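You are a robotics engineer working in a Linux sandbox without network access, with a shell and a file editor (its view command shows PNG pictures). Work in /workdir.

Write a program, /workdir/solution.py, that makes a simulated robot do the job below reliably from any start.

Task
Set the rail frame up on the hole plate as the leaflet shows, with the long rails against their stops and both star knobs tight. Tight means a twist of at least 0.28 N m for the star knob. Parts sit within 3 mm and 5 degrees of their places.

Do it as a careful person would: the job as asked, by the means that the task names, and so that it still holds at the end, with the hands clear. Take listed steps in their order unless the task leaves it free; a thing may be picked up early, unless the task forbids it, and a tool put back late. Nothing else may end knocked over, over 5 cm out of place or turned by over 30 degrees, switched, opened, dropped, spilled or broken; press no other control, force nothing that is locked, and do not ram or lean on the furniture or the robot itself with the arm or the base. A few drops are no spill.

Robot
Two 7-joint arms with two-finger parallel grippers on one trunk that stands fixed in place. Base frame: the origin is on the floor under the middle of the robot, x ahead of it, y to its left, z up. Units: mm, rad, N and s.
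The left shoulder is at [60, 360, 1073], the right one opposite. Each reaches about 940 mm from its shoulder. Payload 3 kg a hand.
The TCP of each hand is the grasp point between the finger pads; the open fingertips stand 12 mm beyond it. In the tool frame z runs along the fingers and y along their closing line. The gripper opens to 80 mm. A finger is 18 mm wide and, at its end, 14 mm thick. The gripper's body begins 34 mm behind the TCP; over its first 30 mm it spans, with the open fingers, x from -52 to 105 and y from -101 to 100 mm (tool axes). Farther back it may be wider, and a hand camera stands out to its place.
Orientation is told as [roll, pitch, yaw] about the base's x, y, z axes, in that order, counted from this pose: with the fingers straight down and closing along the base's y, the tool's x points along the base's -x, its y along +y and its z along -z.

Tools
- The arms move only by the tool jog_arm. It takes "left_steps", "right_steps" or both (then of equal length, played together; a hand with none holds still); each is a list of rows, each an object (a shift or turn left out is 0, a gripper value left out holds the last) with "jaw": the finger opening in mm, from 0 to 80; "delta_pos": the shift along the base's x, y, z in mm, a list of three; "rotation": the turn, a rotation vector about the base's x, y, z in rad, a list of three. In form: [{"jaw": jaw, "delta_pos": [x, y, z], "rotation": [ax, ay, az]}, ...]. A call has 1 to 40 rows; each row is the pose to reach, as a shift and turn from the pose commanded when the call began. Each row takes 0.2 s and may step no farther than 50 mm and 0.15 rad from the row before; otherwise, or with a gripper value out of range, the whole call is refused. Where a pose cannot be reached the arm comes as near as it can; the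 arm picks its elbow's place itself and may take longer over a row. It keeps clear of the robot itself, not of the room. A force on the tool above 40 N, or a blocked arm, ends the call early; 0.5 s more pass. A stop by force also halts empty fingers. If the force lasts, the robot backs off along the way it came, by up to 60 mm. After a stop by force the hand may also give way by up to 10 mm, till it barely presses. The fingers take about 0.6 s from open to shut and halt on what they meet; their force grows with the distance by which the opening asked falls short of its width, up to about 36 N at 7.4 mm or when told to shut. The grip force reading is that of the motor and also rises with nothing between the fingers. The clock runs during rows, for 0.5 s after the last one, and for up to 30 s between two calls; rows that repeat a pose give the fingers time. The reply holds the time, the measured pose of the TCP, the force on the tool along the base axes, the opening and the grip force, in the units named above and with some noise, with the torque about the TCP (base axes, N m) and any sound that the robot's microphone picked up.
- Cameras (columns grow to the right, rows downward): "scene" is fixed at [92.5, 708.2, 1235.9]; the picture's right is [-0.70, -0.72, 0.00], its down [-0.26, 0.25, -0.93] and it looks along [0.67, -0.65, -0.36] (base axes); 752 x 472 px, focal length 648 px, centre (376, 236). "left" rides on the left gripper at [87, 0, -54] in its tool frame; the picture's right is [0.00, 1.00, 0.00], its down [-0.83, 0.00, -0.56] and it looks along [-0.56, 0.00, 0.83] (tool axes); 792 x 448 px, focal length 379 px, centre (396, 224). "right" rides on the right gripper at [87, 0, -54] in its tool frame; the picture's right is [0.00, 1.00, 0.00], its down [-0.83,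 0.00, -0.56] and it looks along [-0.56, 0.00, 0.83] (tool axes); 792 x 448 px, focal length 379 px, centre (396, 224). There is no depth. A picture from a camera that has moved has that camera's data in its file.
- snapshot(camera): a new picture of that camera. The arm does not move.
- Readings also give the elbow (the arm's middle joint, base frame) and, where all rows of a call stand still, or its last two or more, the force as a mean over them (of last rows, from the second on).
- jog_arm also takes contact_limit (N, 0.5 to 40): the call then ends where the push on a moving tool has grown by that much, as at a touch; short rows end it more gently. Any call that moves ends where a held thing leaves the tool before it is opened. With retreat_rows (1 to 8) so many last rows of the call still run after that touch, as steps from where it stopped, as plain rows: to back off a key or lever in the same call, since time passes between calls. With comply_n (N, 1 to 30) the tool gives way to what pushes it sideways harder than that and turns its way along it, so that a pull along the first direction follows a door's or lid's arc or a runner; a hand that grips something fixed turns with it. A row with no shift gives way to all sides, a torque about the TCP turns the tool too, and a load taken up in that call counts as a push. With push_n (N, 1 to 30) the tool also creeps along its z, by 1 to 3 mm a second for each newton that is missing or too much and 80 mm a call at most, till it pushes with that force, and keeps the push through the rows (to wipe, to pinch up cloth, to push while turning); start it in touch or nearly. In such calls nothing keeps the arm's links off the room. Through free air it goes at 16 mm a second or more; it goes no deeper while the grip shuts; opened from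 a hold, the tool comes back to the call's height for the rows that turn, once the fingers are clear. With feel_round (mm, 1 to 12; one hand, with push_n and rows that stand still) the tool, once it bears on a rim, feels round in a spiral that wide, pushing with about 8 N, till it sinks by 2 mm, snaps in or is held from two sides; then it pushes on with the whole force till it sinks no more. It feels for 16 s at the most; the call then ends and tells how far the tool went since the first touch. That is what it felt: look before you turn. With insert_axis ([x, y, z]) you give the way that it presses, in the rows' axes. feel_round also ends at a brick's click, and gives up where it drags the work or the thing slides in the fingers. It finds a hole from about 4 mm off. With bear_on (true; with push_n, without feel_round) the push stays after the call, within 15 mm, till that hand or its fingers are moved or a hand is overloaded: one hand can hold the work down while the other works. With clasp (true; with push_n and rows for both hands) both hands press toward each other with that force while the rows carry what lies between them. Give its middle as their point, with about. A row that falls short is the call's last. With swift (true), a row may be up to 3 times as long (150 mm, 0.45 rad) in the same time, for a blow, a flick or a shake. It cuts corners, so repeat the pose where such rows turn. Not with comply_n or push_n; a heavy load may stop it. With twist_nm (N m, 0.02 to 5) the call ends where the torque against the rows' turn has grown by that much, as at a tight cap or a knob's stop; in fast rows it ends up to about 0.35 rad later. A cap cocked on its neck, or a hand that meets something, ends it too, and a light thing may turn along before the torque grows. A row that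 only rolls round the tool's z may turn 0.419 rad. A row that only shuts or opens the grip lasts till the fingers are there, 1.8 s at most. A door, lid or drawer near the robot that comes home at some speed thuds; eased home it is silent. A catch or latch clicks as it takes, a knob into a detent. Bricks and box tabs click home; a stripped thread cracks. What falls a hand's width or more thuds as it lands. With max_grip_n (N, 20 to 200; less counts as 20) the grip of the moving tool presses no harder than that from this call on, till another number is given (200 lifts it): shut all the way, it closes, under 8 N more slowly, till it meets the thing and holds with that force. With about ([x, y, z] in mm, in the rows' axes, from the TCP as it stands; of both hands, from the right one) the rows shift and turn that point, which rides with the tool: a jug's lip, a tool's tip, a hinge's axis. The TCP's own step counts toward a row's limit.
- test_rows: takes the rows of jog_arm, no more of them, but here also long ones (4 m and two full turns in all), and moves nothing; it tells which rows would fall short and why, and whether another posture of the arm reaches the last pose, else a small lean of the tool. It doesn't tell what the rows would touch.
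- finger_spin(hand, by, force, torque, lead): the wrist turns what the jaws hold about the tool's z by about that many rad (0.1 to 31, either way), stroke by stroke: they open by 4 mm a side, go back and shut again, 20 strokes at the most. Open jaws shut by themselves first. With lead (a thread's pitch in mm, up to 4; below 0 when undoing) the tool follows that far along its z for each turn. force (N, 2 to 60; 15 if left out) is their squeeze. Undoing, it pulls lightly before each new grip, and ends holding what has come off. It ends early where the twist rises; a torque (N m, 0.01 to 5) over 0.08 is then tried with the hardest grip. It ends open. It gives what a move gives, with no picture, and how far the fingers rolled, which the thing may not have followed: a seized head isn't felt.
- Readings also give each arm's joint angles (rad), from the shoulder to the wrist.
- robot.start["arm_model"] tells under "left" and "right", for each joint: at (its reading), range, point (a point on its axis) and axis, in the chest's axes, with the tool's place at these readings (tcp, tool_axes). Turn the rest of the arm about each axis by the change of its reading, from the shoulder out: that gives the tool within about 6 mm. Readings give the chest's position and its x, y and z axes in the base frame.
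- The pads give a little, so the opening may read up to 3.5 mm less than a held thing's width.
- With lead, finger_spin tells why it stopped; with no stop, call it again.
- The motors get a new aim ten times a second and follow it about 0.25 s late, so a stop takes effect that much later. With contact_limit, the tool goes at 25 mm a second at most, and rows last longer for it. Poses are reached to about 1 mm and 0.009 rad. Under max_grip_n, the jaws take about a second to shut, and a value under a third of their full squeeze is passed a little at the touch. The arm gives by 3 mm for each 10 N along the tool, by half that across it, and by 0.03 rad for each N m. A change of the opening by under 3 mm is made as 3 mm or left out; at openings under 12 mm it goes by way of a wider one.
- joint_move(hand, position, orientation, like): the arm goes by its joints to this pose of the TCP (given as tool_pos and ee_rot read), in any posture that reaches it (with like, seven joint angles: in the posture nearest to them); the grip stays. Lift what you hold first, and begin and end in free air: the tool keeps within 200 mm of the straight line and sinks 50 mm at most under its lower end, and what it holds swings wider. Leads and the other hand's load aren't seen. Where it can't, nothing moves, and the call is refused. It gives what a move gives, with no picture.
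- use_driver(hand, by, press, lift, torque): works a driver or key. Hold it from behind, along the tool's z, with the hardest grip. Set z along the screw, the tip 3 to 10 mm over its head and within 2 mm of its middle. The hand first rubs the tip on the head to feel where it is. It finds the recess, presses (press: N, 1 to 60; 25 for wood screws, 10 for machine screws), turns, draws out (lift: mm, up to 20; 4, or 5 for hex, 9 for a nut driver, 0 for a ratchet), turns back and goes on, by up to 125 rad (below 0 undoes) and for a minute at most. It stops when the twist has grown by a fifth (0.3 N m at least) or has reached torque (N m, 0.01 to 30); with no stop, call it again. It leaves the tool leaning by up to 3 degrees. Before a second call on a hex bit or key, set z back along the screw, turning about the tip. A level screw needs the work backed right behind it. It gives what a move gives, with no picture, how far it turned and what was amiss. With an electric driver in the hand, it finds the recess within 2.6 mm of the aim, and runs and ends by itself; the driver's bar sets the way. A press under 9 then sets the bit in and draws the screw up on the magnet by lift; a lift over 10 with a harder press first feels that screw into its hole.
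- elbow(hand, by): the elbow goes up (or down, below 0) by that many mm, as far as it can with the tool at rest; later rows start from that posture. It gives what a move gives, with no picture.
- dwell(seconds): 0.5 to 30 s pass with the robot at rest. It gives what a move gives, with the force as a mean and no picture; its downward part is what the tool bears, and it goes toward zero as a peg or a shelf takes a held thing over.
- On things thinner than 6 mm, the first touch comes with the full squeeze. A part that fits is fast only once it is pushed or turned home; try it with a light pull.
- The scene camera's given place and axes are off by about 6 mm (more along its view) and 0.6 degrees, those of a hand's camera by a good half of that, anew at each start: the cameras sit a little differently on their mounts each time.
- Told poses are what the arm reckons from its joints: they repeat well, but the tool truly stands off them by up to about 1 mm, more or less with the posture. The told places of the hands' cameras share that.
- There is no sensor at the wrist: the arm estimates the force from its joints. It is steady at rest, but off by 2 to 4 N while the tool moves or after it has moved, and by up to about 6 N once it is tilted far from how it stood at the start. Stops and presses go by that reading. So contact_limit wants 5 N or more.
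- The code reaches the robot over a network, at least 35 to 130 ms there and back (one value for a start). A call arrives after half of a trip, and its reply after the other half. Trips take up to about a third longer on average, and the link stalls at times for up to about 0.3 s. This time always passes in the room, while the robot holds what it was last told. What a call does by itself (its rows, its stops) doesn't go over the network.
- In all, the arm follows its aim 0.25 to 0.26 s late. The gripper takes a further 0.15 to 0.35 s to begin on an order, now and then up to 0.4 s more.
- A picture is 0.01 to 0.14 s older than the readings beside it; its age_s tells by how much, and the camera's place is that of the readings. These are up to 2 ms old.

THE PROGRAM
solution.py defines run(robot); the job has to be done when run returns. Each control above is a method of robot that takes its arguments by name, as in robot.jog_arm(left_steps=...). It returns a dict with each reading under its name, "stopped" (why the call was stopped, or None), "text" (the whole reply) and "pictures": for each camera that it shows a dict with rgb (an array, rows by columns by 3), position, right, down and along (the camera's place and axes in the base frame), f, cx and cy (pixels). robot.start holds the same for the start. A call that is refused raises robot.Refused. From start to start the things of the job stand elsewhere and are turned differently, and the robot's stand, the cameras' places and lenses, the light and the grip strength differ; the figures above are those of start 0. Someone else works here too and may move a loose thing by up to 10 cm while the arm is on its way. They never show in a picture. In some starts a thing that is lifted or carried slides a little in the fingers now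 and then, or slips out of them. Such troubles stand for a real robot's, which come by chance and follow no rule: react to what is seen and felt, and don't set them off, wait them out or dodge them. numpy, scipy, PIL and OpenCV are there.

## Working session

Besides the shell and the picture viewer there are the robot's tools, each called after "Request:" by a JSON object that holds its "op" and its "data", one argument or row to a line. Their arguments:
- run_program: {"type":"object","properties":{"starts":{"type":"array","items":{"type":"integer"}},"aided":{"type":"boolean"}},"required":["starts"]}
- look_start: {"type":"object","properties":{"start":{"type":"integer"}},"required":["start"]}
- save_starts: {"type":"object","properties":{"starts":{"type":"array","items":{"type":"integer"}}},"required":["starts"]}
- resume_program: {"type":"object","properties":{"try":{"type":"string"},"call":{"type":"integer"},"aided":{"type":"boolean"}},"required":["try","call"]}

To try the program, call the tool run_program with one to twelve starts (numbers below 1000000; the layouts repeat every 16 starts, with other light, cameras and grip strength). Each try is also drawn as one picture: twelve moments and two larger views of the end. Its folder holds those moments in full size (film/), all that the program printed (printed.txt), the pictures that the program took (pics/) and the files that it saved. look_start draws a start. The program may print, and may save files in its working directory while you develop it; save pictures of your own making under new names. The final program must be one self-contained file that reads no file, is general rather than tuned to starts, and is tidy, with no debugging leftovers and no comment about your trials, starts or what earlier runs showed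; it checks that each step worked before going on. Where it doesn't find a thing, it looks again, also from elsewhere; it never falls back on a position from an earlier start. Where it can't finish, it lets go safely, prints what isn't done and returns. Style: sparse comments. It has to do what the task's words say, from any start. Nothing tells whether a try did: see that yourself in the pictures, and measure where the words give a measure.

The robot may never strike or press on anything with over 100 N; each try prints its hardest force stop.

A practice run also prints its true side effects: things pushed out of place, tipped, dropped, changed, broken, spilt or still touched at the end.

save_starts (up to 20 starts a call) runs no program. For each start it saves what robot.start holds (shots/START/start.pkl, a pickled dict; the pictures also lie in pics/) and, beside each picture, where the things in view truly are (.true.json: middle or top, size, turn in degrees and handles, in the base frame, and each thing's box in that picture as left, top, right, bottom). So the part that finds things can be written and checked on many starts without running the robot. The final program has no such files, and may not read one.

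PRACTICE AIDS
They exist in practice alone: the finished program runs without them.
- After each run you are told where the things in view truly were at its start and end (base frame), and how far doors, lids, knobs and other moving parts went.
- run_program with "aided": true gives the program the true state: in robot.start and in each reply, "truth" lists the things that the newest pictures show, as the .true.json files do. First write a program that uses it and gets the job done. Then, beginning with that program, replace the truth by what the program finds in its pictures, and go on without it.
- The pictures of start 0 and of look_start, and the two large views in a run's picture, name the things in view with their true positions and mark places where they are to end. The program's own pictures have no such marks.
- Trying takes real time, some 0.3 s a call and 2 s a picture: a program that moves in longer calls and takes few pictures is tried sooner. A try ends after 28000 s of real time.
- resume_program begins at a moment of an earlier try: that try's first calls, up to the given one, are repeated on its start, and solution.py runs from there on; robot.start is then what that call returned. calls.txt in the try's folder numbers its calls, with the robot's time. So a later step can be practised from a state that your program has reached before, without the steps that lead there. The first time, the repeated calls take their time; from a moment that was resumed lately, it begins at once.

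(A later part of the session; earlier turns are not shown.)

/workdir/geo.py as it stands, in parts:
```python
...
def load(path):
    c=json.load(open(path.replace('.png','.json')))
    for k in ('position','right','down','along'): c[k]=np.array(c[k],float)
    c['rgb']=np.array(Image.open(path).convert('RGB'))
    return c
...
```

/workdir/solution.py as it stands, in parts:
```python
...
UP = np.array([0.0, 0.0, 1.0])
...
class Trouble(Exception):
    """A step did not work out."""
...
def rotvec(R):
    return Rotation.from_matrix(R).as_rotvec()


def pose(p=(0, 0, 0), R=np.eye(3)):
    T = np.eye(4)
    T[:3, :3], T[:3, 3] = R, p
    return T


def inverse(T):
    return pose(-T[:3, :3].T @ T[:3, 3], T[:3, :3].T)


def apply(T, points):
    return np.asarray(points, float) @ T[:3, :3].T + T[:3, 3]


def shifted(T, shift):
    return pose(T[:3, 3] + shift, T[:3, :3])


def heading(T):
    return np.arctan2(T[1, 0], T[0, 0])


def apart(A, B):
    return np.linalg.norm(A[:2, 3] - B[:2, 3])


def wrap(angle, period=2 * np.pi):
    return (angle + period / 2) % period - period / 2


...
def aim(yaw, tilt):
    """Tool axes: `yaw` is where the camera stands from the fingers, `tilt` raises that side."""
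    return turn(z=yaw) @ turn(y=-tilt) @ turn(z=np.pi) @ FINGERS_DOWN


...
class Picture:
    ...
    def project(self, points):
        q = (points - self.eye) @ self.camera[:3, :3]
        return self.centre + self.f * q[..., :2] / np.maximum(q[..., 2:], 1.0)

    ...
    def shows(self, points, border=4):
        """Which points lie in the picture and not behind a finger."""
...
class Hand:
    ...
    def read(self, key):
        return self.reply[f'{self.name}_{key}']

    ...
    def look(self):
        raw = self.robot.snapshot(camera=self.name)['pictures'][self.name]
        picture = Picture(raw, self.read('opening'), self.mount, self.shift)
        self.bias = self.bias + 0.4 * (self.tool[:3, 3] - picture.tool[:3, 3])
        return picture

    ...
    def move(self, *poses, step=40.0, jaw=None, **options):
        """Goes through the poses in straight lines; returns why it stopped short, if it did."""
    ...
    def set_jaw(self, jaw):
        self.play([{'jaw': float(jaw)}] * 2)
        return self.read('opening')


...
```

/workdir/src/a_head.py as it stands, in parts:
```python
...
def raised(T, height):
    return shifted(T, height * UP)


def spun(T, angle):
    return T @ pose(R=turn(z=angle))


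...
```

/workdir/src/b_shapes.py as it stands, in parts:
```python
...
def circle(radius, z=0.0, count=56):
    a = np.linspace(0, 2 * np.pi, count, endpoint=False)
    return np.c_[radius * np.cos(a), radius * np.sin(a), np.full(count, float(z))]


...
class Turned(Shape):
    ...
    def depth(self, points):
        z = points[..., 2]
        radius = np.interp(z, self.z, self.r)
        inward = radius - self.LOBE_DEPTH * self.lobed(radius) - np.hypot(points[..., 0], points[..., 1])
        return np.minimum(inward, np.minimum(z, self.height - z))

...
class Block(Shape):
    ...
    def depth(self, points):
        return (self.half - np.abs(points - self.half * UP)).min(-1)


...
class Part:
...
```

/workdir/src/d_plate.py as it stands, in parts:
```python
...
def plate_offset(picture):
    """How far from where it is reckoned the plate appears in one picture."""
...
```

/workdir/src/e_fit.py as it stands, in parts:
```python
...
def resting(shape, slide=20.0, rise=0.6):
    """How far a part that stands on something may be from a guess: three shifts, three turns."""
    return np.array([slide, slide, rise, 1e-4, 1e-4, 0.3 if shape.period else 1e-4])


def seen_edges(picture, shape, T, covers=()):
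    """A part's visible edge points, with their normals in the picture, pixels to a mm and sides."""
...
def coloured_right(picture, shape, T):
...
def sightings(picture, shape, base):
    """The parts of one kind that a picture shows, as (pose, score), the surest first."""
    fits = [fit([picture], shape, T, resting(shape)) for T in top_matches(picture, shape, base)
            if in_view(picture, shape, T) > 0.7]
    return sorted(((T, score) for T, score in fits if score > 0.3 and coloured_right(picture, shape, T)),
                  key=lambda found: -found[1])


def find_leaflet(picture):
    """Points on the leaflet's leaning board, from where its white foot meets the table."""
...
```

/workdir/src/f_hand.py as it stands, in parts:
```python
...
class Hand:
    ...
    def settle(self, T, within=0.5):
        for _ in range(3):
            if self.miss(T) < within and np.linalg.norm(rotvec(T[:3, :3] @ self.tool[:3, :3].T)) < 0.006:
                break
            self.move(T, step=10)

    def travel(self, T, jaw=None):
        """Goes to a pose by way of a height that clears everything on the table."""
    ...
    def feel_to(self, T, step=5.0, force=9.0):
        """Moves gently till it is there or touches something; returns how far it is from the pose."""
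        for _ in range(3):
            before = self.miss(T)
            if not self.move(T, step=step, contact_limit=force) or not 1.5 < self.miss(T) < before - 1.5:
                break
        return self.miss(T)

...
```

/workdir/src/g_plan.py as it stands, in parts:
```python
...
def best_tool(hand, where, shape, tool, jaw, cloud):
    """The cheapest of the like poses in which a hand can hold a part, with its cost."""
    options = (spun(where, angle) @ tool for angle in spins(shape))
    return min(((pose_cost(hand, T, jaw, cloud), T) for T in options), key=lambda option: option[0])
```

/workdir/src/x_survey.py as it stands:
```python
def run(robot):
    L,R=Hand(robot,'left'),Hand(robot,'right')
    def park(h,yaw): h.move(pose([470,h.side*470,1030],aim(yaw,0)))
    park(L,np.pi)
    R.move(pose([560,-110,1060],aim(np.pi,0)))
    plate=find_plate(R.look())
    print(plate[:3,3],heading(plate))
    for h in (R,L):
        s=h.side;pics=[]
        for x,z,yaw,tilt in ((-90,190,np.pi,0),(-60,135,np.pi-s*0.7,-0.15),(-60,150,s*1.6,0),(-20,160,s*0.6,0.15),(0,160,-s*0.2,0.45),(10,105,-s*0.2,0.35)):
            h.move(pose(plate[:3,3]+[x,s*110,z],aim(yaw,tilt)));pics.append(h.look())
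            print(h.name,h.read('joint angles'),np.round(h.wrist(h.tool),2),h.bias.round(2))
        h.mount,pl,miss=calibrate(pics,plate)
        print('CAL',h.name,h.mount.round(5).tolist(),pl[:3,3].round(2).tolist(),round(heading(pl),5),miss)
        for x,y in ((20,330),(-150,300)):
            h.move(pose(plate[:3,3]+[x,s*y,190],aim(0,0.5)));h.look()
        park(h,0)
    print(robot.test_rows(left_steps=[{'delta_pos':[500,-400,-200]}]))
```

```bash
cd /workdir && cat > src/h_cell.py <<'EOF'
# ---------------------------------------------------------------- knowing where things are

KIT = {LONG_RAIL: 2, SHORT_RAIL: 2, BAR: 2, WASHER: 2, PIN: 6, POST: 1, KNOB: 2, RACK: 1}
STORED_AT = {PIN: TABLE + 6, POST: TABLE + 6, BAR: TABLE + 10, WASHER: TABLE + 10}
STUDS = [pose([0, 75, 0]), pose([0, -75, 0])]


class Bench:
    """The two hands, and what their cameras have shown of the things on the table."""

    def __init__(self, robot):
        self.robot = robot
        self.left, self.right = Hand(robot, 'left'), Hand(robot, 'right')
        self.parts = [Part(shape) for shape, count in KIT.items() for _ in range(count)]
        self.fixtures = [Part(PLATE, pose(TABLE * UP))] + [Part(STUD, T) for T in STUDS]
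        self.leaflet = np.zeros((0, 3))

    def other(self, hand):
        return self.left if hand is self.right else self.right

    def known(self, but=None):
        return [part for part in self.fixtures + self.parts if part.pose is not None and part is not but]

    def cloud(self, around, but=None, also=()):
        clouds = [apply(part.pose, part.shape.cloud) for part in self.known(but) + list(also)]
        points = np.vstack(clouds + [self.leaflet])
        return points[np.linalg.norm(points[:, :2] - around[:2, 3], axis=1) < 170]

    def covers(self, T, but):
        """The things that may hide a part at T from above."""
        return [part for part in self.known(but) if part.shape not in (PLATE, RACK)
                and apart(part.pose, T) < (part.shape.length + but.shape.length) / 2 + 25
                and part.pose[2, 3] + part.shape.height > T[2, 3] + 3]

    def overlaps(self, shape, T, but=None):
        points = apply(T, shape.cloud)
        for part in self.known(but):
            if part.shape is shape and apart(part.pose, T) < 0.7 * shape.width:
                return True
            if part.shape is not STUD and not {shape, part.shape} & {PIN, POST}:
                if (part.shape.depth(apply(inverse(part.pose), points - 3 * UP)) > 2.5).sum() > 2:
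                    return True
        return False

    def find_plate(self):
        left, right = self.left, self.right
        left.move(pose([470, 470, 1030], aim(np.pi, 0)))
        for x, y, z in ((560, -110, 1060), (600, -20, 1100), (520, -200, 1080), (620, 60, 1060)):
            right.move(pose([x, y, z], aim(np.pi, 0)))
            plate = find_plate(right.look())
            if plate is not None:
                left.plate, right.plate = plate, plate
                return
        raise Trouble('the hole plate was not found')

    def calibrate(self, hand):
        side, pictures = hand.side, []
        for y in (110, 70):
            for x, z, yaw, tilt in ((-90, 190, np.pi, 0), (-60, 135, np.pi - side * 0.7, -0.15), (-60, 150, side * 1.6, 0),
                                    (-20, 160, side * 0.6, 0.15), (0, 160, -side * 0.2, 0.45), (10, 110, -side * 0.2, 0.35)):
                hand.move(pose([x, side * y, z], aim(yaw, tilt)))
                pictures.append(hand.look())
            mount, plate, miss = calibrate(pictures, np.eye(4))
            if miss < 0.5:
                hand.mount, hand.plate = mount, hand.plate @ plate
                note('CAL', hand.name, mount.round(5).tolist(), hand.plate[:3, 3].round(2).tolist(), round(heading(hand.plate), 5), round(miss, 2))  #D
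                return
        raise Trouble(f'the {hand.name} camera could not be calibrated on the plate')

    def overview(self, hand, x, y, tilt=0.5):
        hand.travel(pose([x, y, 190], aim(0, tilt)), jaw=80)
        return hand.look()

    def spot(self, picture, least=0.45):
        """Gives the parts whose places are not known those that a picture shows."""
        for shape in KIT:
            missing = [part for part in self.parts if part.shape is shape and part.pose is None]
            for T, score in sightings(picture, shape, STORED_AT.get(shape, TABLE)) if missing else ():
                if missing and score > least and not self.overlaps(shape, T):
                    missing.pop().pose = T
                    note('spot', shape.name, T[:3, 3], round(score, 2))  #D

    def survey(self):
        self.find_plate()
        for hand in (self.right, self.left):
            self.calibrate(hand)
            for y in (0, 90, -90) if hand is self.right else ():
                board = find_leaflet(self.overview(hand, 10, y - 30, 0.8))
                if board is not None:
                    self.leaflet = board
                    note('leaflet', board[0], board[-28])  #D
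                    break
            for x, y in ((30, 350), (-110, 350), (-200, 190)):
                self.spot(self.overview(hand, x, y * hand.side))
            if hand is self.right:
                hand.park()

    def search(self, part, near):
        """Looks for a part, first round the place where it was, then all over the table."""
        part.pose = None
        places = sorted(itertools.product((40, -80, -200), (-470, -310, -150, 0, 150, 310, 470)),
                        key=lambda xy: np.hypot(xy[0] + 30 - near[0, 3], xy[1] - near[1, 3]))
        for x, y in places:
            hand = self.left if y > 0 else self.right
            self.other(hand).park()
            self.spot(self.overview(hand, x, y))
            if part.pose is not None:
                return
        raise Trouble(f'a {part.shape.name} was not found')

    def refind(self, picture, part):
        """Measures a part anew; false if the picture does not show it where it was."""
        T, score = fit([picture], part.shape, part.pose, resting(part.shape), covers=self.covers(part.pose, part))
        found = score > 0.33 and coloured_right(picture, part.shape, T)
        note('refind', part.shape.name, T[:3, 3], T[:3, 3] - part.pose[:3, 3], round(score, 2), found)  #D
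        overlay(picture, part.shape, T, 'refind')  #D
        if found:
            part.pose = T
        return found


EOF
cat > src/i_job.py <<'EOF'
# ---------------------------------------------------------------- moving a part

IN_HAND = np.array([0.8, 0.5, 0.8, 0.008, 0.012, 0.008])


class Fitter(Bench):
    """Takes single parts from where they lie to where they belong."""

    def plan(self, hand, part, place):
        """The best grip for taking a part to a place: (grip, tool to take it, tool to set it), or None."""
        here, there = self.cloud(part.pose), self.cloud(place, but=part, also=[Part(part.shape, place)])
        best, least = None, np.inf
        for grip in sorted(GRIPS[part.shape], key=lambda grip: grip.cost):
            if grip.cost < least:
                cost, take = best_tool(hand, part.pose, part.shape, grip.taking, grip.jaw, here)
                if grip.cost + cost < least:
                    more, put = best_tool(hand, raised(place, 2), part.shape, grip.tool, grip.jaw, there)
                    if grip.cost + cost + more < least:
                        best, least = (grip, take, raised(put, -2)), grip.cost + cost + more
        return best

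    def take(self, hand, part, grip, tool):
        """Grips and lifts a part; false if it is not where it was thought to be."""
        self.other(hand).park()
        on_part = inverse(part.pose) @ tool
        hand.travel(raised(tool, 42), jaw=grip.jaw)
        if not self.refind(hand.look(), part):
            self.search(part, part.pose)
            return False
        if apart(part.pose @ on_part, tool) > 6:
            return False
        tool = part.pose @ on_part
        hand.move(raised(tool, 20), step=15)
        hand.settle(raised(tool, 20), within=0.8)
        if hand.feel_to(tool) < 2.5:
            slip = (inverse(hand.tool) @ tool)[:3, 3] * [1, 0, 1]
            if abs(hand.set_jaw(0) - grip.width + 1) < 2.6:
                hand.part, hand.grip = part, shifted(inverse(grip.tool), slip)
                hand.move(raised(hand.tool, 27), step=9)
                part.pose = None
                return True
            hand.set_jaw(grip.jaw)
        hand.move(raised(tool, 42), step=20)
        return False

    def measure_grip(self, hand, picture):
        shape = hand.part.shape
        T, score = fit([picture], shape, picture.tool @ hand.grip, IN_HAND, frame=picture.tool, reach=2.5)
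        change = inverse(picture.tool) @ T @ inverse(hand.grip)
        note('grip', shape.name, change[:3, 3], 1000 * rotvec(change[:3, :3]), round(score, 2))  #D
        overlay(picture, shape, T, 'grip')  #D
        hand.grip = inverse(picture.tool) @ T

    def aimed(self, hand, place):
        """The tool's pose that puts the held part on a place, by a fresh look at both."""
        picture = hand.look()
        self.measure_grip(hand, picture)
        shape = hand.part.shape
        twist = heading(hand.tool @ hand.grip) - heading(place)
        twist -= wrap(twist, np.pi) if isinstance(shape, Block) else 0
        offset = plate_offset(picture)
        note('plate offset', offset)  #D
        return shifted(spun(place, twist), offset) @ inverse(hand.grip)

    def thread_on(self, hand, place, put, entry):
        """Lowers the held part into a hole or over a stud that it meets `entry` above its place."""
        hand.travel(raised(put, entry + 12))
        for _ in range(3):
            tool = self.aimed(hand, place)
            hand.move(raised(tool, entry + 4), step=8)
            hand.settle(raised(tool, entry + 4))
            if hand.feel_to(raised(tool, entry - 6), step=2.0) < 2.5 and hand.feel_to(tool, step=3.5) < 3:
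                return True
            hand.move(raised(tool, entry + 12), step=8)
        return False

    def let_go(self, hand, jaw):
        part = hand.part
        part.pose = hand.tool @ hand.grip
        hand.set_jaw(jaw)
        hand.part = None
        hand.move(raised(hand.tool, 42), step=15)

    def sits(self, hand, part, place):
        """Looks whether a part that was just let go sits on its place."""
        picture = hand.look()
        twist = heading(part.pose) - heading(place)
        twist -= wrap(twist, np.pi) if isinstance(part.shape, Block) else 0
        guess = spun(place, twist)
        T, score = fit([picture], part.shape, guess, resting(part.shape, 1.0, 2.0), covers=self.covers(place, part))
        off = T[:3, 3] - place[:3, 3] - plate_offset(picture)
        note('sits', part.shape.name, off, round(1000 * wrap(heading(T) - heading(guess))), round(score, 2))  #D
        overlay(picture, part.shape, T, 'sits')  #D
        part.pose = spun(place, heading(T) - heading(place))
        return score > 0.33 and np.abs(off).max() < 2.0

    def bring(self, hand, part, place, entry):
        for _ in range(5):
            plan = self.plan(hand, part, place)
            if plan is None:
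                raise Trouble(f'no way to grip the {part.shape.name}')
            grip, take, put = plan
            if not self.take(hand, part, grip, take):
                continue
            if not self.thread_on(hand, place, put, entry):
                raise Trouble(f'the {part.shape.name} does not go on')
            self.let_go(hand, grip.jaw)
            if self.sits(hand, part, place):
                return
            raise Trouble(f'the {part.shape.name} does not sit')
        raise Trouble(f'the {part.shape.name} could not be taken')


# ---------------------------------------------------------------- the job

class Job(Fitter):
    def loose(self, shape, key=lambda part: part.pose[0, 3]):
        parts = [part for part in self.parts if part.shape is shape and not part.placed]
        if all(part.pose is None for part in parts):
            self.search(parts[0], np.eye(4))
        return min((part for part in parts if part.pose is not None), key=key)

    def set_peg(self, shape, x, y):
        part, place = self.loose(shape), pose([x, y, -20])
        if self.plan(self.left, part, place):
            self.bring(self.left, part, place, 20)
        else:
            self.bring(self.left, part, pose([-100, -25, -20]), 20)
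            self.bring(self.right, part, place, 20)
        part.placed = True

    def set_pins(self):
        for x, y in ((100, 125), (-100, -125), (-100, 125), (50, 175), (-50, 175), (100, -125)):
            self.set_peg(PIN, x, y)

    def set_post(self):
        self.set_peg(POST, 0, -175)

    def set_on_studs(self, shape, height):
        for stud in STUDS:
            part = self.loose(shape)
            self.bring(self.right, part, raised(stud, height), STUD.height - height)
            part.placed = True

    def set_short_rails(self):
        self.set_on_studs(SHORT_RAIL, 0)


EOF
cat > src/x_debug.py <<'EOF'
import os, pickle, time
np.set_printoptions(precision=2, suppress=True, linewidth=200)
LOG = open('log.txt', 'w')
COUNT = [0]


def note(*things):
    print(*things, file=LOG, flush=True)


def log_call(hand, control, arguments):
    r = hand.reply
    rows = arguments.get(hand.name + '_steps', [])
    opts = {k: v for k, v in arguments.items() if not k.endswith('_steps') and k != 'hand'}
    note('  %.1f' % r['clock'], hand.name[0], control[:3], len(rows), opts or '', hand.tool[:3, 3], 'F', hand.read('wrist_force'),
         'jaw', hand.read('opening'), hand.read('grip_force'), r['stopped'] or '', r.get('sound') or '')
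    if control != 'jog_arm' or r['stopped'] or 'feel_round' in opts or any(w in r['text'] for w in ('short', 'thud', 'click', 'heard')):
        note('     TEXT', ' | '.join(l for l in r['text'].split('\n') if not l.startswith(('left_', 'right_', 'chest', 'clock', 'truth')))[:600])


def overlay(picture, shape, T, tag):
    im = cv2.resize((255 * (picture.raw['rgb'] / 255) ** 0.7).astype(np.uint8), None, fx=1.5, fy=1.5, interpolation=cv2.INTER_CUBIC)
    for u in (picture.project(seen_edges(picture, shape, T)[0]) + 0.5) * 1.5 - 0.5:
        cv2.circle(im, (int(round(u[0] * 16)), int(round(u[1] * 16))), 10, (255, 0, 255), -1, cv2.LINE_AA, 4)
    COUNT[0] += 1
    name = 'o%03d_%s_%s' % (COUNT[0], tag, shape.name.split()[0])
    cv2.imwrite(name + '.jpg', im[..., ::-1])
    pickle.dump(dict(raw=picture.raw, jaw=picture.jaw, camera=picture.camera, tool=picture.tool, T=T, shape=shape.name), open(name + '.pkl', 'wb'))
    note('    ', name)


def save_state(job, name):
    state = dict(hands={h.name: (h.plate, h.mount, h.bias) for h in (job.left, job.right)}, leaflet=job.leaflet,
                 parts=[(p.pose, p.placed) for p in job.parts])
    pickle.dump(state, open('state_%s.pkl' % name, 'wb'))
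    note('STATE', name, job.robot.dwell(seconds=0.5)['clock'])


def load_state(job, path):
    state = pickle.load(open(path, 'rb'))
    for h in (job.left, job.right):
        h.plate, h.mount, h.bias = state['hands'][h.name]
    job.leaflet = state['leaflet']
    for p, (T, placed) in zip(job.parts, state['parts']):
        p.pose, p.placed = T, placed


EOF
cat > src/y_run.py <<'EOF'
def run(robot):
    job = Job(robot)
    t=time.time()
    try:
        job.survey(); save_state(job,'survey')
        R=job.right
        job.set_pins(); job.set_post(); save_state(job,'post')
        job.set_short_rails(); save_state(job,'short')
    except Trouble as e:
        print('TROUBLE',e)
    print(time.time()-t, time.process_time(), os.path.exists('/workdir/geo.py'), os.getcwd())
EOF
cat > build.sh <<'EOF'
#!/bin/bash
cd /workdir/src; cat [a-w]_*.py x_debug.py ${1:-y_run.py} > ../solution.py; python -m pyflakes ../solution.py 2>/dev/null; python -c "compile(open('../solution.py').read(),'s','exec')"
EOF
rm src/x_survey.py; ./build.sh
```

```text
(no output)
```

Request:
{"op": "run_program", "data": {
  "starts": [3],
  "aided": true
}}

```text
start 3: the program ran to its end; ended at 416 s after 265 calls; force stops 0; side effects: none; picture: runs/009_start3/film.png
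truly, at the start (base frame, mm): stop pin middle [717.0, 270.0, 775.0], turned -74.0 degrees; stop pin middle [731.0, 222.0, 775.0], turned -74.0 degrees; stop pin middle [765.0, 283.0, 775.0], turned -74.0 degrees; stop pin middle [779.0, 235.0, 775.0], turned -74.0 degrees; stop pin middle [813.0, 297.0, 775.0], turned -74.0 degrees; stop pin middle [827.0, 249.0, 775.0], turned -74.0 degrees; earth post middle [875.0, 263.0, 778.0], turned -74.0 degrees; long frame rail middle [586.0, 195.0, 755.0], turned -93.0 degrees; short frame rail middle [686.0, -298.0, 755.0], turned -19.0 degrees; clamp bar middle [846.0, -402.0, 756.0], turned 4.0 degrees; thrust washer middle [712.0, -411.0, 754.0], turned -86.0 degrees; long frame rail middle [592.0, -220.0, 755.0], turned -91.0 degrees; short frame rail middle [827.0, -315.0, 755.0], turned -9.0 degrees; clamp bar middle [850.0, -457.0, 756.0], turned 4.0 degrees; thrust washer middle [715.0, -466.0, 754.0], turned -86.0 degrees; star knob middle [705.0, 394.0, 757.0], turned -100.0 degrees
truly, at the end (base frame, mm): stop pin middle [880.0, 104.0, 777.0], turned -140.0 degrees; stop pin middle [680.0, -146.0, 777.0], turned -95.0 degrees; stop pin middle [680.0, 104.0, 777.0], turned -66.0 degrees; stop pin middle [830.0, 154.0, 777.0], turned -83.0 degrees; stop pin middle [730.0, 155.0, 777.0], turned -131.0 degrees; stop pin middle [880.0, -145.0, 777.0], turned -119.0 degrees; earth post middle [780.0, -195.0, 780.0], turned -124.0 degrees; long frame rail middle [586.0, 195.0, 755.0], turned -93.0 degrees; short frame rail middle [779.0, 55.0, 783.0], turned 0.0 degrees; clamp bar middle [846.0, -402.0, 756.0], turned 4.0 degrees; thrust washer middle [712.0, -411.0, 754.0], turned -86.0 degrees; long frame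 rail middle [592.0, -220.0, 755.0], turned -91.0 degrees; short frame rail middle [780.0, -95.0, 783.0], turned 0.0 degrees; clamp bar middle [850.0, -457.0, 756.0], turned 4.0 degrees; thrust washer middle [715.0, -466.0, 754.0], turned -86.0 degrees; star knob middle [705.0, 394.0, 757.0], turned -100.0 degrees
577.972106218338 14.522400447 True /workdir/runs/009_start3
```

```bash
cd /workdir; head -c 9000 runs/009_start3/log.txt | tail -c 7000; echo ......; grep -v '^  ' runs/009_start3/log.txt | tail -42
```

```text
95 109.66 110.26] F [-0.3, 0.6, -1.8] jaw 80.1 0.0  
CAL left [-1.98943, 0.92918, -1.19349, -0.00186, -0.00226, -0.00211] [779.37, -20.46, 767.04] 0.0034 0.13
  62.1 l jog 2  [ 10.38 110.99 135.08] F [-1.3, -0.7, -1.7] jaw 80.1 0.1  
  64.3 l jog 8  [ 29.99 350.22 190.08] F [-1.0, -0.4, -2.4] jaw 80.1 0.0  
spot stop pin [ -0.39 255.34 -22.04] 0.82
spot stop pin [-14.24 303.32 -21.99] 0.82
spot stop pin [ 47.65 269.13 -22.08] 0.77
spot stop pin [-62.18 289.58 -22.09] 0.76
spot stop pin [ 33.81 317.11 -22.1 ] 0.68
spot earth post [ 95.69 282.99 -22.04] 0.72
spot star knob [-74.22 413.42 -28.08] 0.72
spot star knob [145.52 432.65 -28.09] 0.58
  67.5 l jog 6  [-110.15  349.77  189.67] F [-0.3, 1.6, -1.0] jaw 80.1 0.1  
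spot long rail [-193.    215.75  -27.78] 0.89
spot stop pin [-48.44 241.88 -22.04] 0.82
  70.5 l jog 7  [-199.84  190.52  190.47] F [1.1, 1.2, -2.1] jaw 80.1 0.1  
STATE survey 72.0
  75.4 l jog 13  [-62.75 288.85  67.43] F [0.3, 0.9, -0.9] jaw 36.4 0.1  
refind stop pin [-62.52 289.57 -22.1 ] [-0.34 -0.01 -0.02] 0.7 True
     o001_refind_stop
  76.7 l jog 3  [-61.6  290.1   46.41] F [1.0, 0.8, -1.0] jaw 36.4 0.1  
  77.7 l jog 2  [-62.7  290.01  45.51] F [0.2, 1.1, -0.7] jaw 36.4 0.0  
  79.3 l jog 5 {'contact_limit': 9.0} [-62.4  288.61  25.91] F [1.6, 0.2, 0.4] jaw 36.4 0.0  
  80.7 l jog 2  [-62.4  288.71  26.01] F [1.5, 0.2, 0.5] jaw 24.7 25.9  
  82.3 l jog 5  [-63.   289.11  52.61] F [1.3, 1.3, -3.9] jaw 24.7 26.5  
  86.0 l jog 16  [100.54 124.75  60.51] F [-1.2, -0.8, -4.4] jaw 24.7 25.5  
grip stop pin [0.17 0.06 0.06] [ 0.64 -2.12  0.3 ] 0.71
     o002_grip_stop
plate offset [-0.03 -0.64  0.  ]
  87.4 l jog 3  [ 98.75 124.16  52.14] F [0.8, 2.8, -2.7] jaw 24.7 25.8  
  88.4 l jog 2  [ 98.75 124.26  51.64] F [0.8, 2.3, -2.5] jaw 24.7 25.7  
  89.4 l jog 2  [ 99.46 124.76  52.64] F [0.8, 1.9, -3.6] jaw 24.7 25.5  
  90.3 l jog 2  [ 99.66 124.76  51.74] F [0.8, 1.6, -2.9] jaw 24.7 26.2  
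  92.1 l jog 6 {'contact_limit': 9.0} [ 98.96 124.66  41.64] F [-0.5, -0.1, -2.8] jaw 24.7 25.7  
  93.7 l jog 5 {'contact_limit': 9.0} [ 99.06 124.76  28.54] F [-1.7, -0.1, -3.5] jaw 24.7 25.7  
  95.1 l jog 2  [ 99.06 124.86  28.54] F [-0.8, 1.5, -2.1] jaw 35.5 0.1  
  96.7 l jog 5  [ 98.76 124.76  70.74] F [-1.8, 0.1, -3.2] jaw 35.5 0.2  
sits stop pin [-0.2  -0.04  0.02] 0 0.7
     o003_sits_stop
  98.1 l jog 3  [ 98.58 125.11 134.65] F [-0.2, 1.0, -2.6] jaw 35.5 0.0  
  100.5 l jog 9  [-48.23 241.21  67.95] F [-0.2, 0.3, -1.2] jaw 35.5 0.0  
refind stop pin [-49.06 241.81 -22.09] [-0.62 -0.08 -0.05] 0.74 True
     o004_refind_stop
  101.8 l jog 3  [-48.75 241.85  45.3 ] F [0.5, 0.3, -2.5] jaw 35.5 0.0  
  103.4 l jog 5 {'contact_limit': 9.0} [-49.34 242.55  26.2 ] F [0.3, 0.9, 1.3] jaw 35.5 0.1  
  104.8 l jog 2  [-49.44 242.05  26.3 ] F [0.3, 0.5, 0.8] jaw 24.7 26.2  
  106.4 l jog 5  [-49.34 242.15  53.5 ] F [-0.8, 1.1, -3.9] jaw 24.7 26.8  
  110.0 l jog 15  [-100.09 -125.18   59.8 ] F [-1.5, 0.5, -2.3] jaw 24.7 25.9  
grip stop pin [-0.26 -0.01  0.15] [-0.1   0.8  -0.04] 0.79
     o005_grip_stop
plate offset [-0.85  0.28  0.  ]
  111.1 l jog 2  [-100.44 -124.15   52.6 ] F [0.7, 0.1, -2.8] jaw 24.7 25.4  
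  112.1 l jog 2  [-101.45 -125.14   52.7 ] F [-0.3, 1.5, -3.1] jaw 24.7 25.8  
  113.1 l jog 2  [-100.64 -123.95   52.9 ] F [-1.8, 1.3, -3.1] jaw 24.7 26.1  
  114.0 l jog 2  [-101.05 -125.55   51.7 ] F [-1.6, 2.7, -2.7] jaw 24.7 25.7  
  115.8 l jog 6 {'contact_limit': 9.0} [-101.14 -124.15   43.1 ] F [0.0, 0.5, -1.5] jaw 24.7 25.5  
  117.6 l jog 6 {'contact_limit': 9.0} [-100.65 -125.15   28.6 ] F [-1.6, 0.7, -1.9] jaw 24.7 26.3  
  118.8 l jog 2  [-100.55 -125.15   28.8 ] F [-1.3, 1.2, -0.5] jaw 35.5 0.1  
  120.4 l jog 5  [-101.15 -125.05   70.1 ] F [-0.8, 1.4, -2.6] jaw 35.5 0.1  
sits stop pin [ 0.31 -0.05 -0.03] 0 0.78
     o006_sits_stop
  121.9 l jog 3  [-100.79 -124.56  135.15] F [-1.1, 0.7, -1.0] jaw 35.5 0.1  
  125.3 l jog 14  [-14.63 303.15  68.25] F [-1.7, -0.1, -1.0] jaw 35.5 0.1  
refind stop pin [-14.79 303.64 -22.02] [-0.55  0.32 -0.02] 0.73 True
     o007_refind_stop
  126.6 l jog 3  [-14.53 303.56  45.43] F [-1.0, -0.7, -1.1] jaw 35.5 0.0  
  128.3 l jog 5 {'contact_limit': 9.0} [-14.53 303.66  26.23] F [-0.2, 1.4, -0.9] jaw 35.5 0.1  
  129.7 l jog 2  [-14.53 303.76  26.33] F [0.0, 2.1, -1.1] jaw 24.5 26.9  
  131.3 l jog 5  [-15.23 303.56  53.43] F [-0.8, -0.4, -3.2] jaw 24.5 25.5  
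  134.1 l jog 11  [-99.64 125.05  59.03] F [-0.1, 1.1, -3.5] jaw 24.5 25.5  
grip stop pin [-0.09  0.01  0.14] [0.37 0.74 0.17] 0.8
     o008_grip_stop
plate offset [0.03 0.3  0.  ]
  135.2 l jog 2  [-99.09 125.46  53.4 ] F [-1.4, -0.1, -2.7] jaw 24.5 25.5  
  136.2 l jog 2  [-100.29  124.76   52.6 ] F [-1.5, 0.6, -2.1] jaw 24.5 25.9  
  137.2 l jog 2  [-99.29 125.16  52.1 ] F [-0.9, 0.1, -2.1] jaw 24.5 26.2  
  138.2 l jog 2  [-99.68 126.26  52.4 ] F [-0.2, 0.2, -1.9] jaw 24.5 25.9  
  140.1 l jog 7 {'contact_limit': 9.0} [-99.99 125.36  42.2 ] F [-0.7, 0.2, -1.9] jaw 24.5 26.3  
  141.7 l jog 5 {'contact_limit': 9.0} [-99.49 124.76  28.8 ] F [-0.3, 1.2, -2.6] jaw 24.5 25.9  
  143.1 l jog 2  [-99.39 124.76  28.9 ] F [0.6, 1.8, -1.7] jaw 36.6 0.1  
  144.7 l jog 5  [-100.19  124.96   70.2 ] F [-0.4, 1.2, -2.3] jaw 36.6 0.1  
sits stop pin [ 0.29 -0.18 -0.  ] 0 0.79
     o009_sits_stop
  146.1 l jog 3  [-99.51 124.73 135.52] F [-1.5, 0.2, -1.8] jaw 36.6 0.1  
  148.3 l jog 8  [ -1.06 255.49  67.82] F [-1.2, 0.2, -0.6] jaw 36.6 0.1  
refind stop pin [ -1.16 255.42 -22.18] [-0.77  0.07 -0.14] 0.8 True
     o010_refind_stop
  149.6 l jog 3  [ -0.59 255.04  45.72] F [-0.6, 1.3, 0.2] jaw 36.6 0.1  
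  151.2 l jog 5 {'contact_limit': 9.0} [ -1.19 255.44  25.82] F [-1.2, 1.2, -1.1] jaw 36.6 0.0  
  152.6 l jog 2  [ -1.19 255.54  25.92] F [-1.2, 1.3, -0.7] jaw 24.7 26.3  
  154.1 l jog 5  [ -1.19 255.54  53.22] F [-1.2, 0.4, -3.2] jaw 24.7 25.7  
  156.5 l jog 9  [ 49.74 174.47  59.52] F [0.2, 0.5, -2.5] jaw 24.7 26.5  
grip stop pin [0.02 0.04 0.15] [ 0.77 -2.23  0.34] 0.69
     o011_grip_stop
plate offset [ 0.07 -0.42  0.  ]
  157.8 l jog 2  [ 49.91 174.94  52.54] F [0.0, 0.3, -3.5] jaw 24.7 25.8  
  158.8 l jog 2  [ 50.61 174.64  51.74] F [-0.2, 2.2, -2.5] jaw 24.7 26.2  
  159.8 l jog 2  [ 49.71 174.54  52.24] F [0.0, 1.1, -2.7] jaw 24.7 25.9  
  160.8 l jog 2  [ 49.51 175.24  52.14] F [1.1, 0.8, -3.4] jaw 24.7 25.7  
  162.8 l jog 7 {'contact_limit': 9.0} [ 50.51 174.84  41.74] F [-1.3, 0.6, -2.8] jaw 24.7 25.4  
  164.3 l jog 5 {'contact_limit': 9.0} [ 49.51 174.54  28.24] F [-0.1, 1.0, -3.1] jaw 24.7 25.4  
  165.5 l jog 2  [ 49.91 174.04  28.84] F [-0.7, 0.0, -2.4] jaw 35.5 0.1  
  167.1 l jog 5  [ 49.81 174.34  70.94] F [-0.1, 1.1, -1.8] jaw 35.5 0.1  
sits stop pin [-0.21 -0.05  0.2 ] 0 0.71
     o012_sits_stop
  168.6 l jog 3  [ 49.68 174.31 135.05] F [0.1, 0.4, -1.8] jaw 35.5 0.1  
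  171.6 l jog 12  [ 34.06 317.47  68.25] F [0.6, -0.1, -1.8] jaw 35.5 0.1  
refind stop pin [ 33.6  316.78 -22.17] [-0.21 -0.33 -0.08] 0.76 True
     o013_refind_stop
  172......
refind stop pin [-14.79 303.64 -22.02] [-0.55  0.32 -0.02] 0.73 True
grip stop pin [-0.09  0.01  0.14] [0.37 0.74 0.17] 0.8
plate offset [0.03 0.3  0.  ]
sits stop pin [ 0.29 -0.18 -0.  ] 0 0.79
refind stop pin [ -1.16 255.42 -22.18] [-0.77  0.07 -0.14] 0.8 True
grip stop pin [0.02 0.04 0.15] [ 0.77 -2.23  0.34] 0.69
plate offset [ 0.07 -0.42  0.  ]
sits stop pin [-0.21 -0.05  0.2 ] 0 0.71
refind stop pin [ 33.6  316.78 -22.17] [-0.21 -0.33 -0.08] 0.76 True
grip stop pin [0.15 0.04 0.12] [1.94 3.57 0.87] 0.69
plate offset [0.21 0.08 0.  ]
sits stop pin [ 0.12 -0.15 -0.29] 0 0.7
refind stop pin [ 47.06 269.03 -22.24] [-0.59 -0.1  -0.16] 0.8 True
grip stop pin [-0.04  0.01 -0.07] [ 0.37 -1.09  0.17] 0.81
plate offset [-0.62  0.26  0.  ]
sits stop pin [-0.24 -0.21  0.11] 0 0.8
refind stop pin [-100.28  -25.28  -19.9 ] [-0.28 -0.28  0.1 ] 0.74 True
grip stop pin [ 0.21 -0.09 -0.2 ] [-0.72  0.47 -0.32] 0.73
plate offset [ 0.16 -0.54  0.  ]
sits stop pin [ 0.15 -0.05 -0.15] 0 0.7
refind earth post [ 95.32 282.46 -22.19] [-0.36 -0.53 -0.15] 0.73 True
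grip earth post [-0.09  0.01 -0.51] [15.05  9.93  6.62] 0.76
plate offset [-0.55  0.3   0.  ]
sits earth post [-0.07 -0.01 -0.04] 0 0.76
refind earth post [-99.99 -25.07 -19.87] [ 0.01 -0.07  0.13] 0.8 True
grip earth post [-0.6  -0.12 -0.51] [1.71 0.39 0.78] 0.83
plate offset [-0.17  0.45  0.  ]
sits earth post [-0.18  0.46  0.19] 0 0.73
STATE post 341.7
refind short rail [ -93.44 -277.02  -27.83] [0.22 0.55 0.2 ] 0.8 True
grip short rail [-0.17  0.05  1.78] [ -2.84 -12.86   8.15] 0.35
plate offset [-0.01 -0.23  0.  ]
grip short rail [-0.43 -0.25  1.18] [  0.49 -12.07  -0.34] 0.52
plate offset [-0.04 -0.42  0.  ]
grip short rail [-0.01 -0.1  -0.07] [ 1.19 -6.83 -2.74] 0.68
plate offset [ 0.13 -0.14  0.  ]
sits short rail [-0.56  0.46 -0.01] 7 0.83
refind short rail [  47.08 -294.22  -27.85] [-0.09  0.42  0.29] 0.8 True
grip short rail [ 0.04 -0.14 -0.35] [-1.6  -4.62  3.45] 0.74
plate offset [-0.02  0.19  0.  ]
sits short rail [ 0.3   0.82 -0.02] 1 0.82
STATE short 416.1
```

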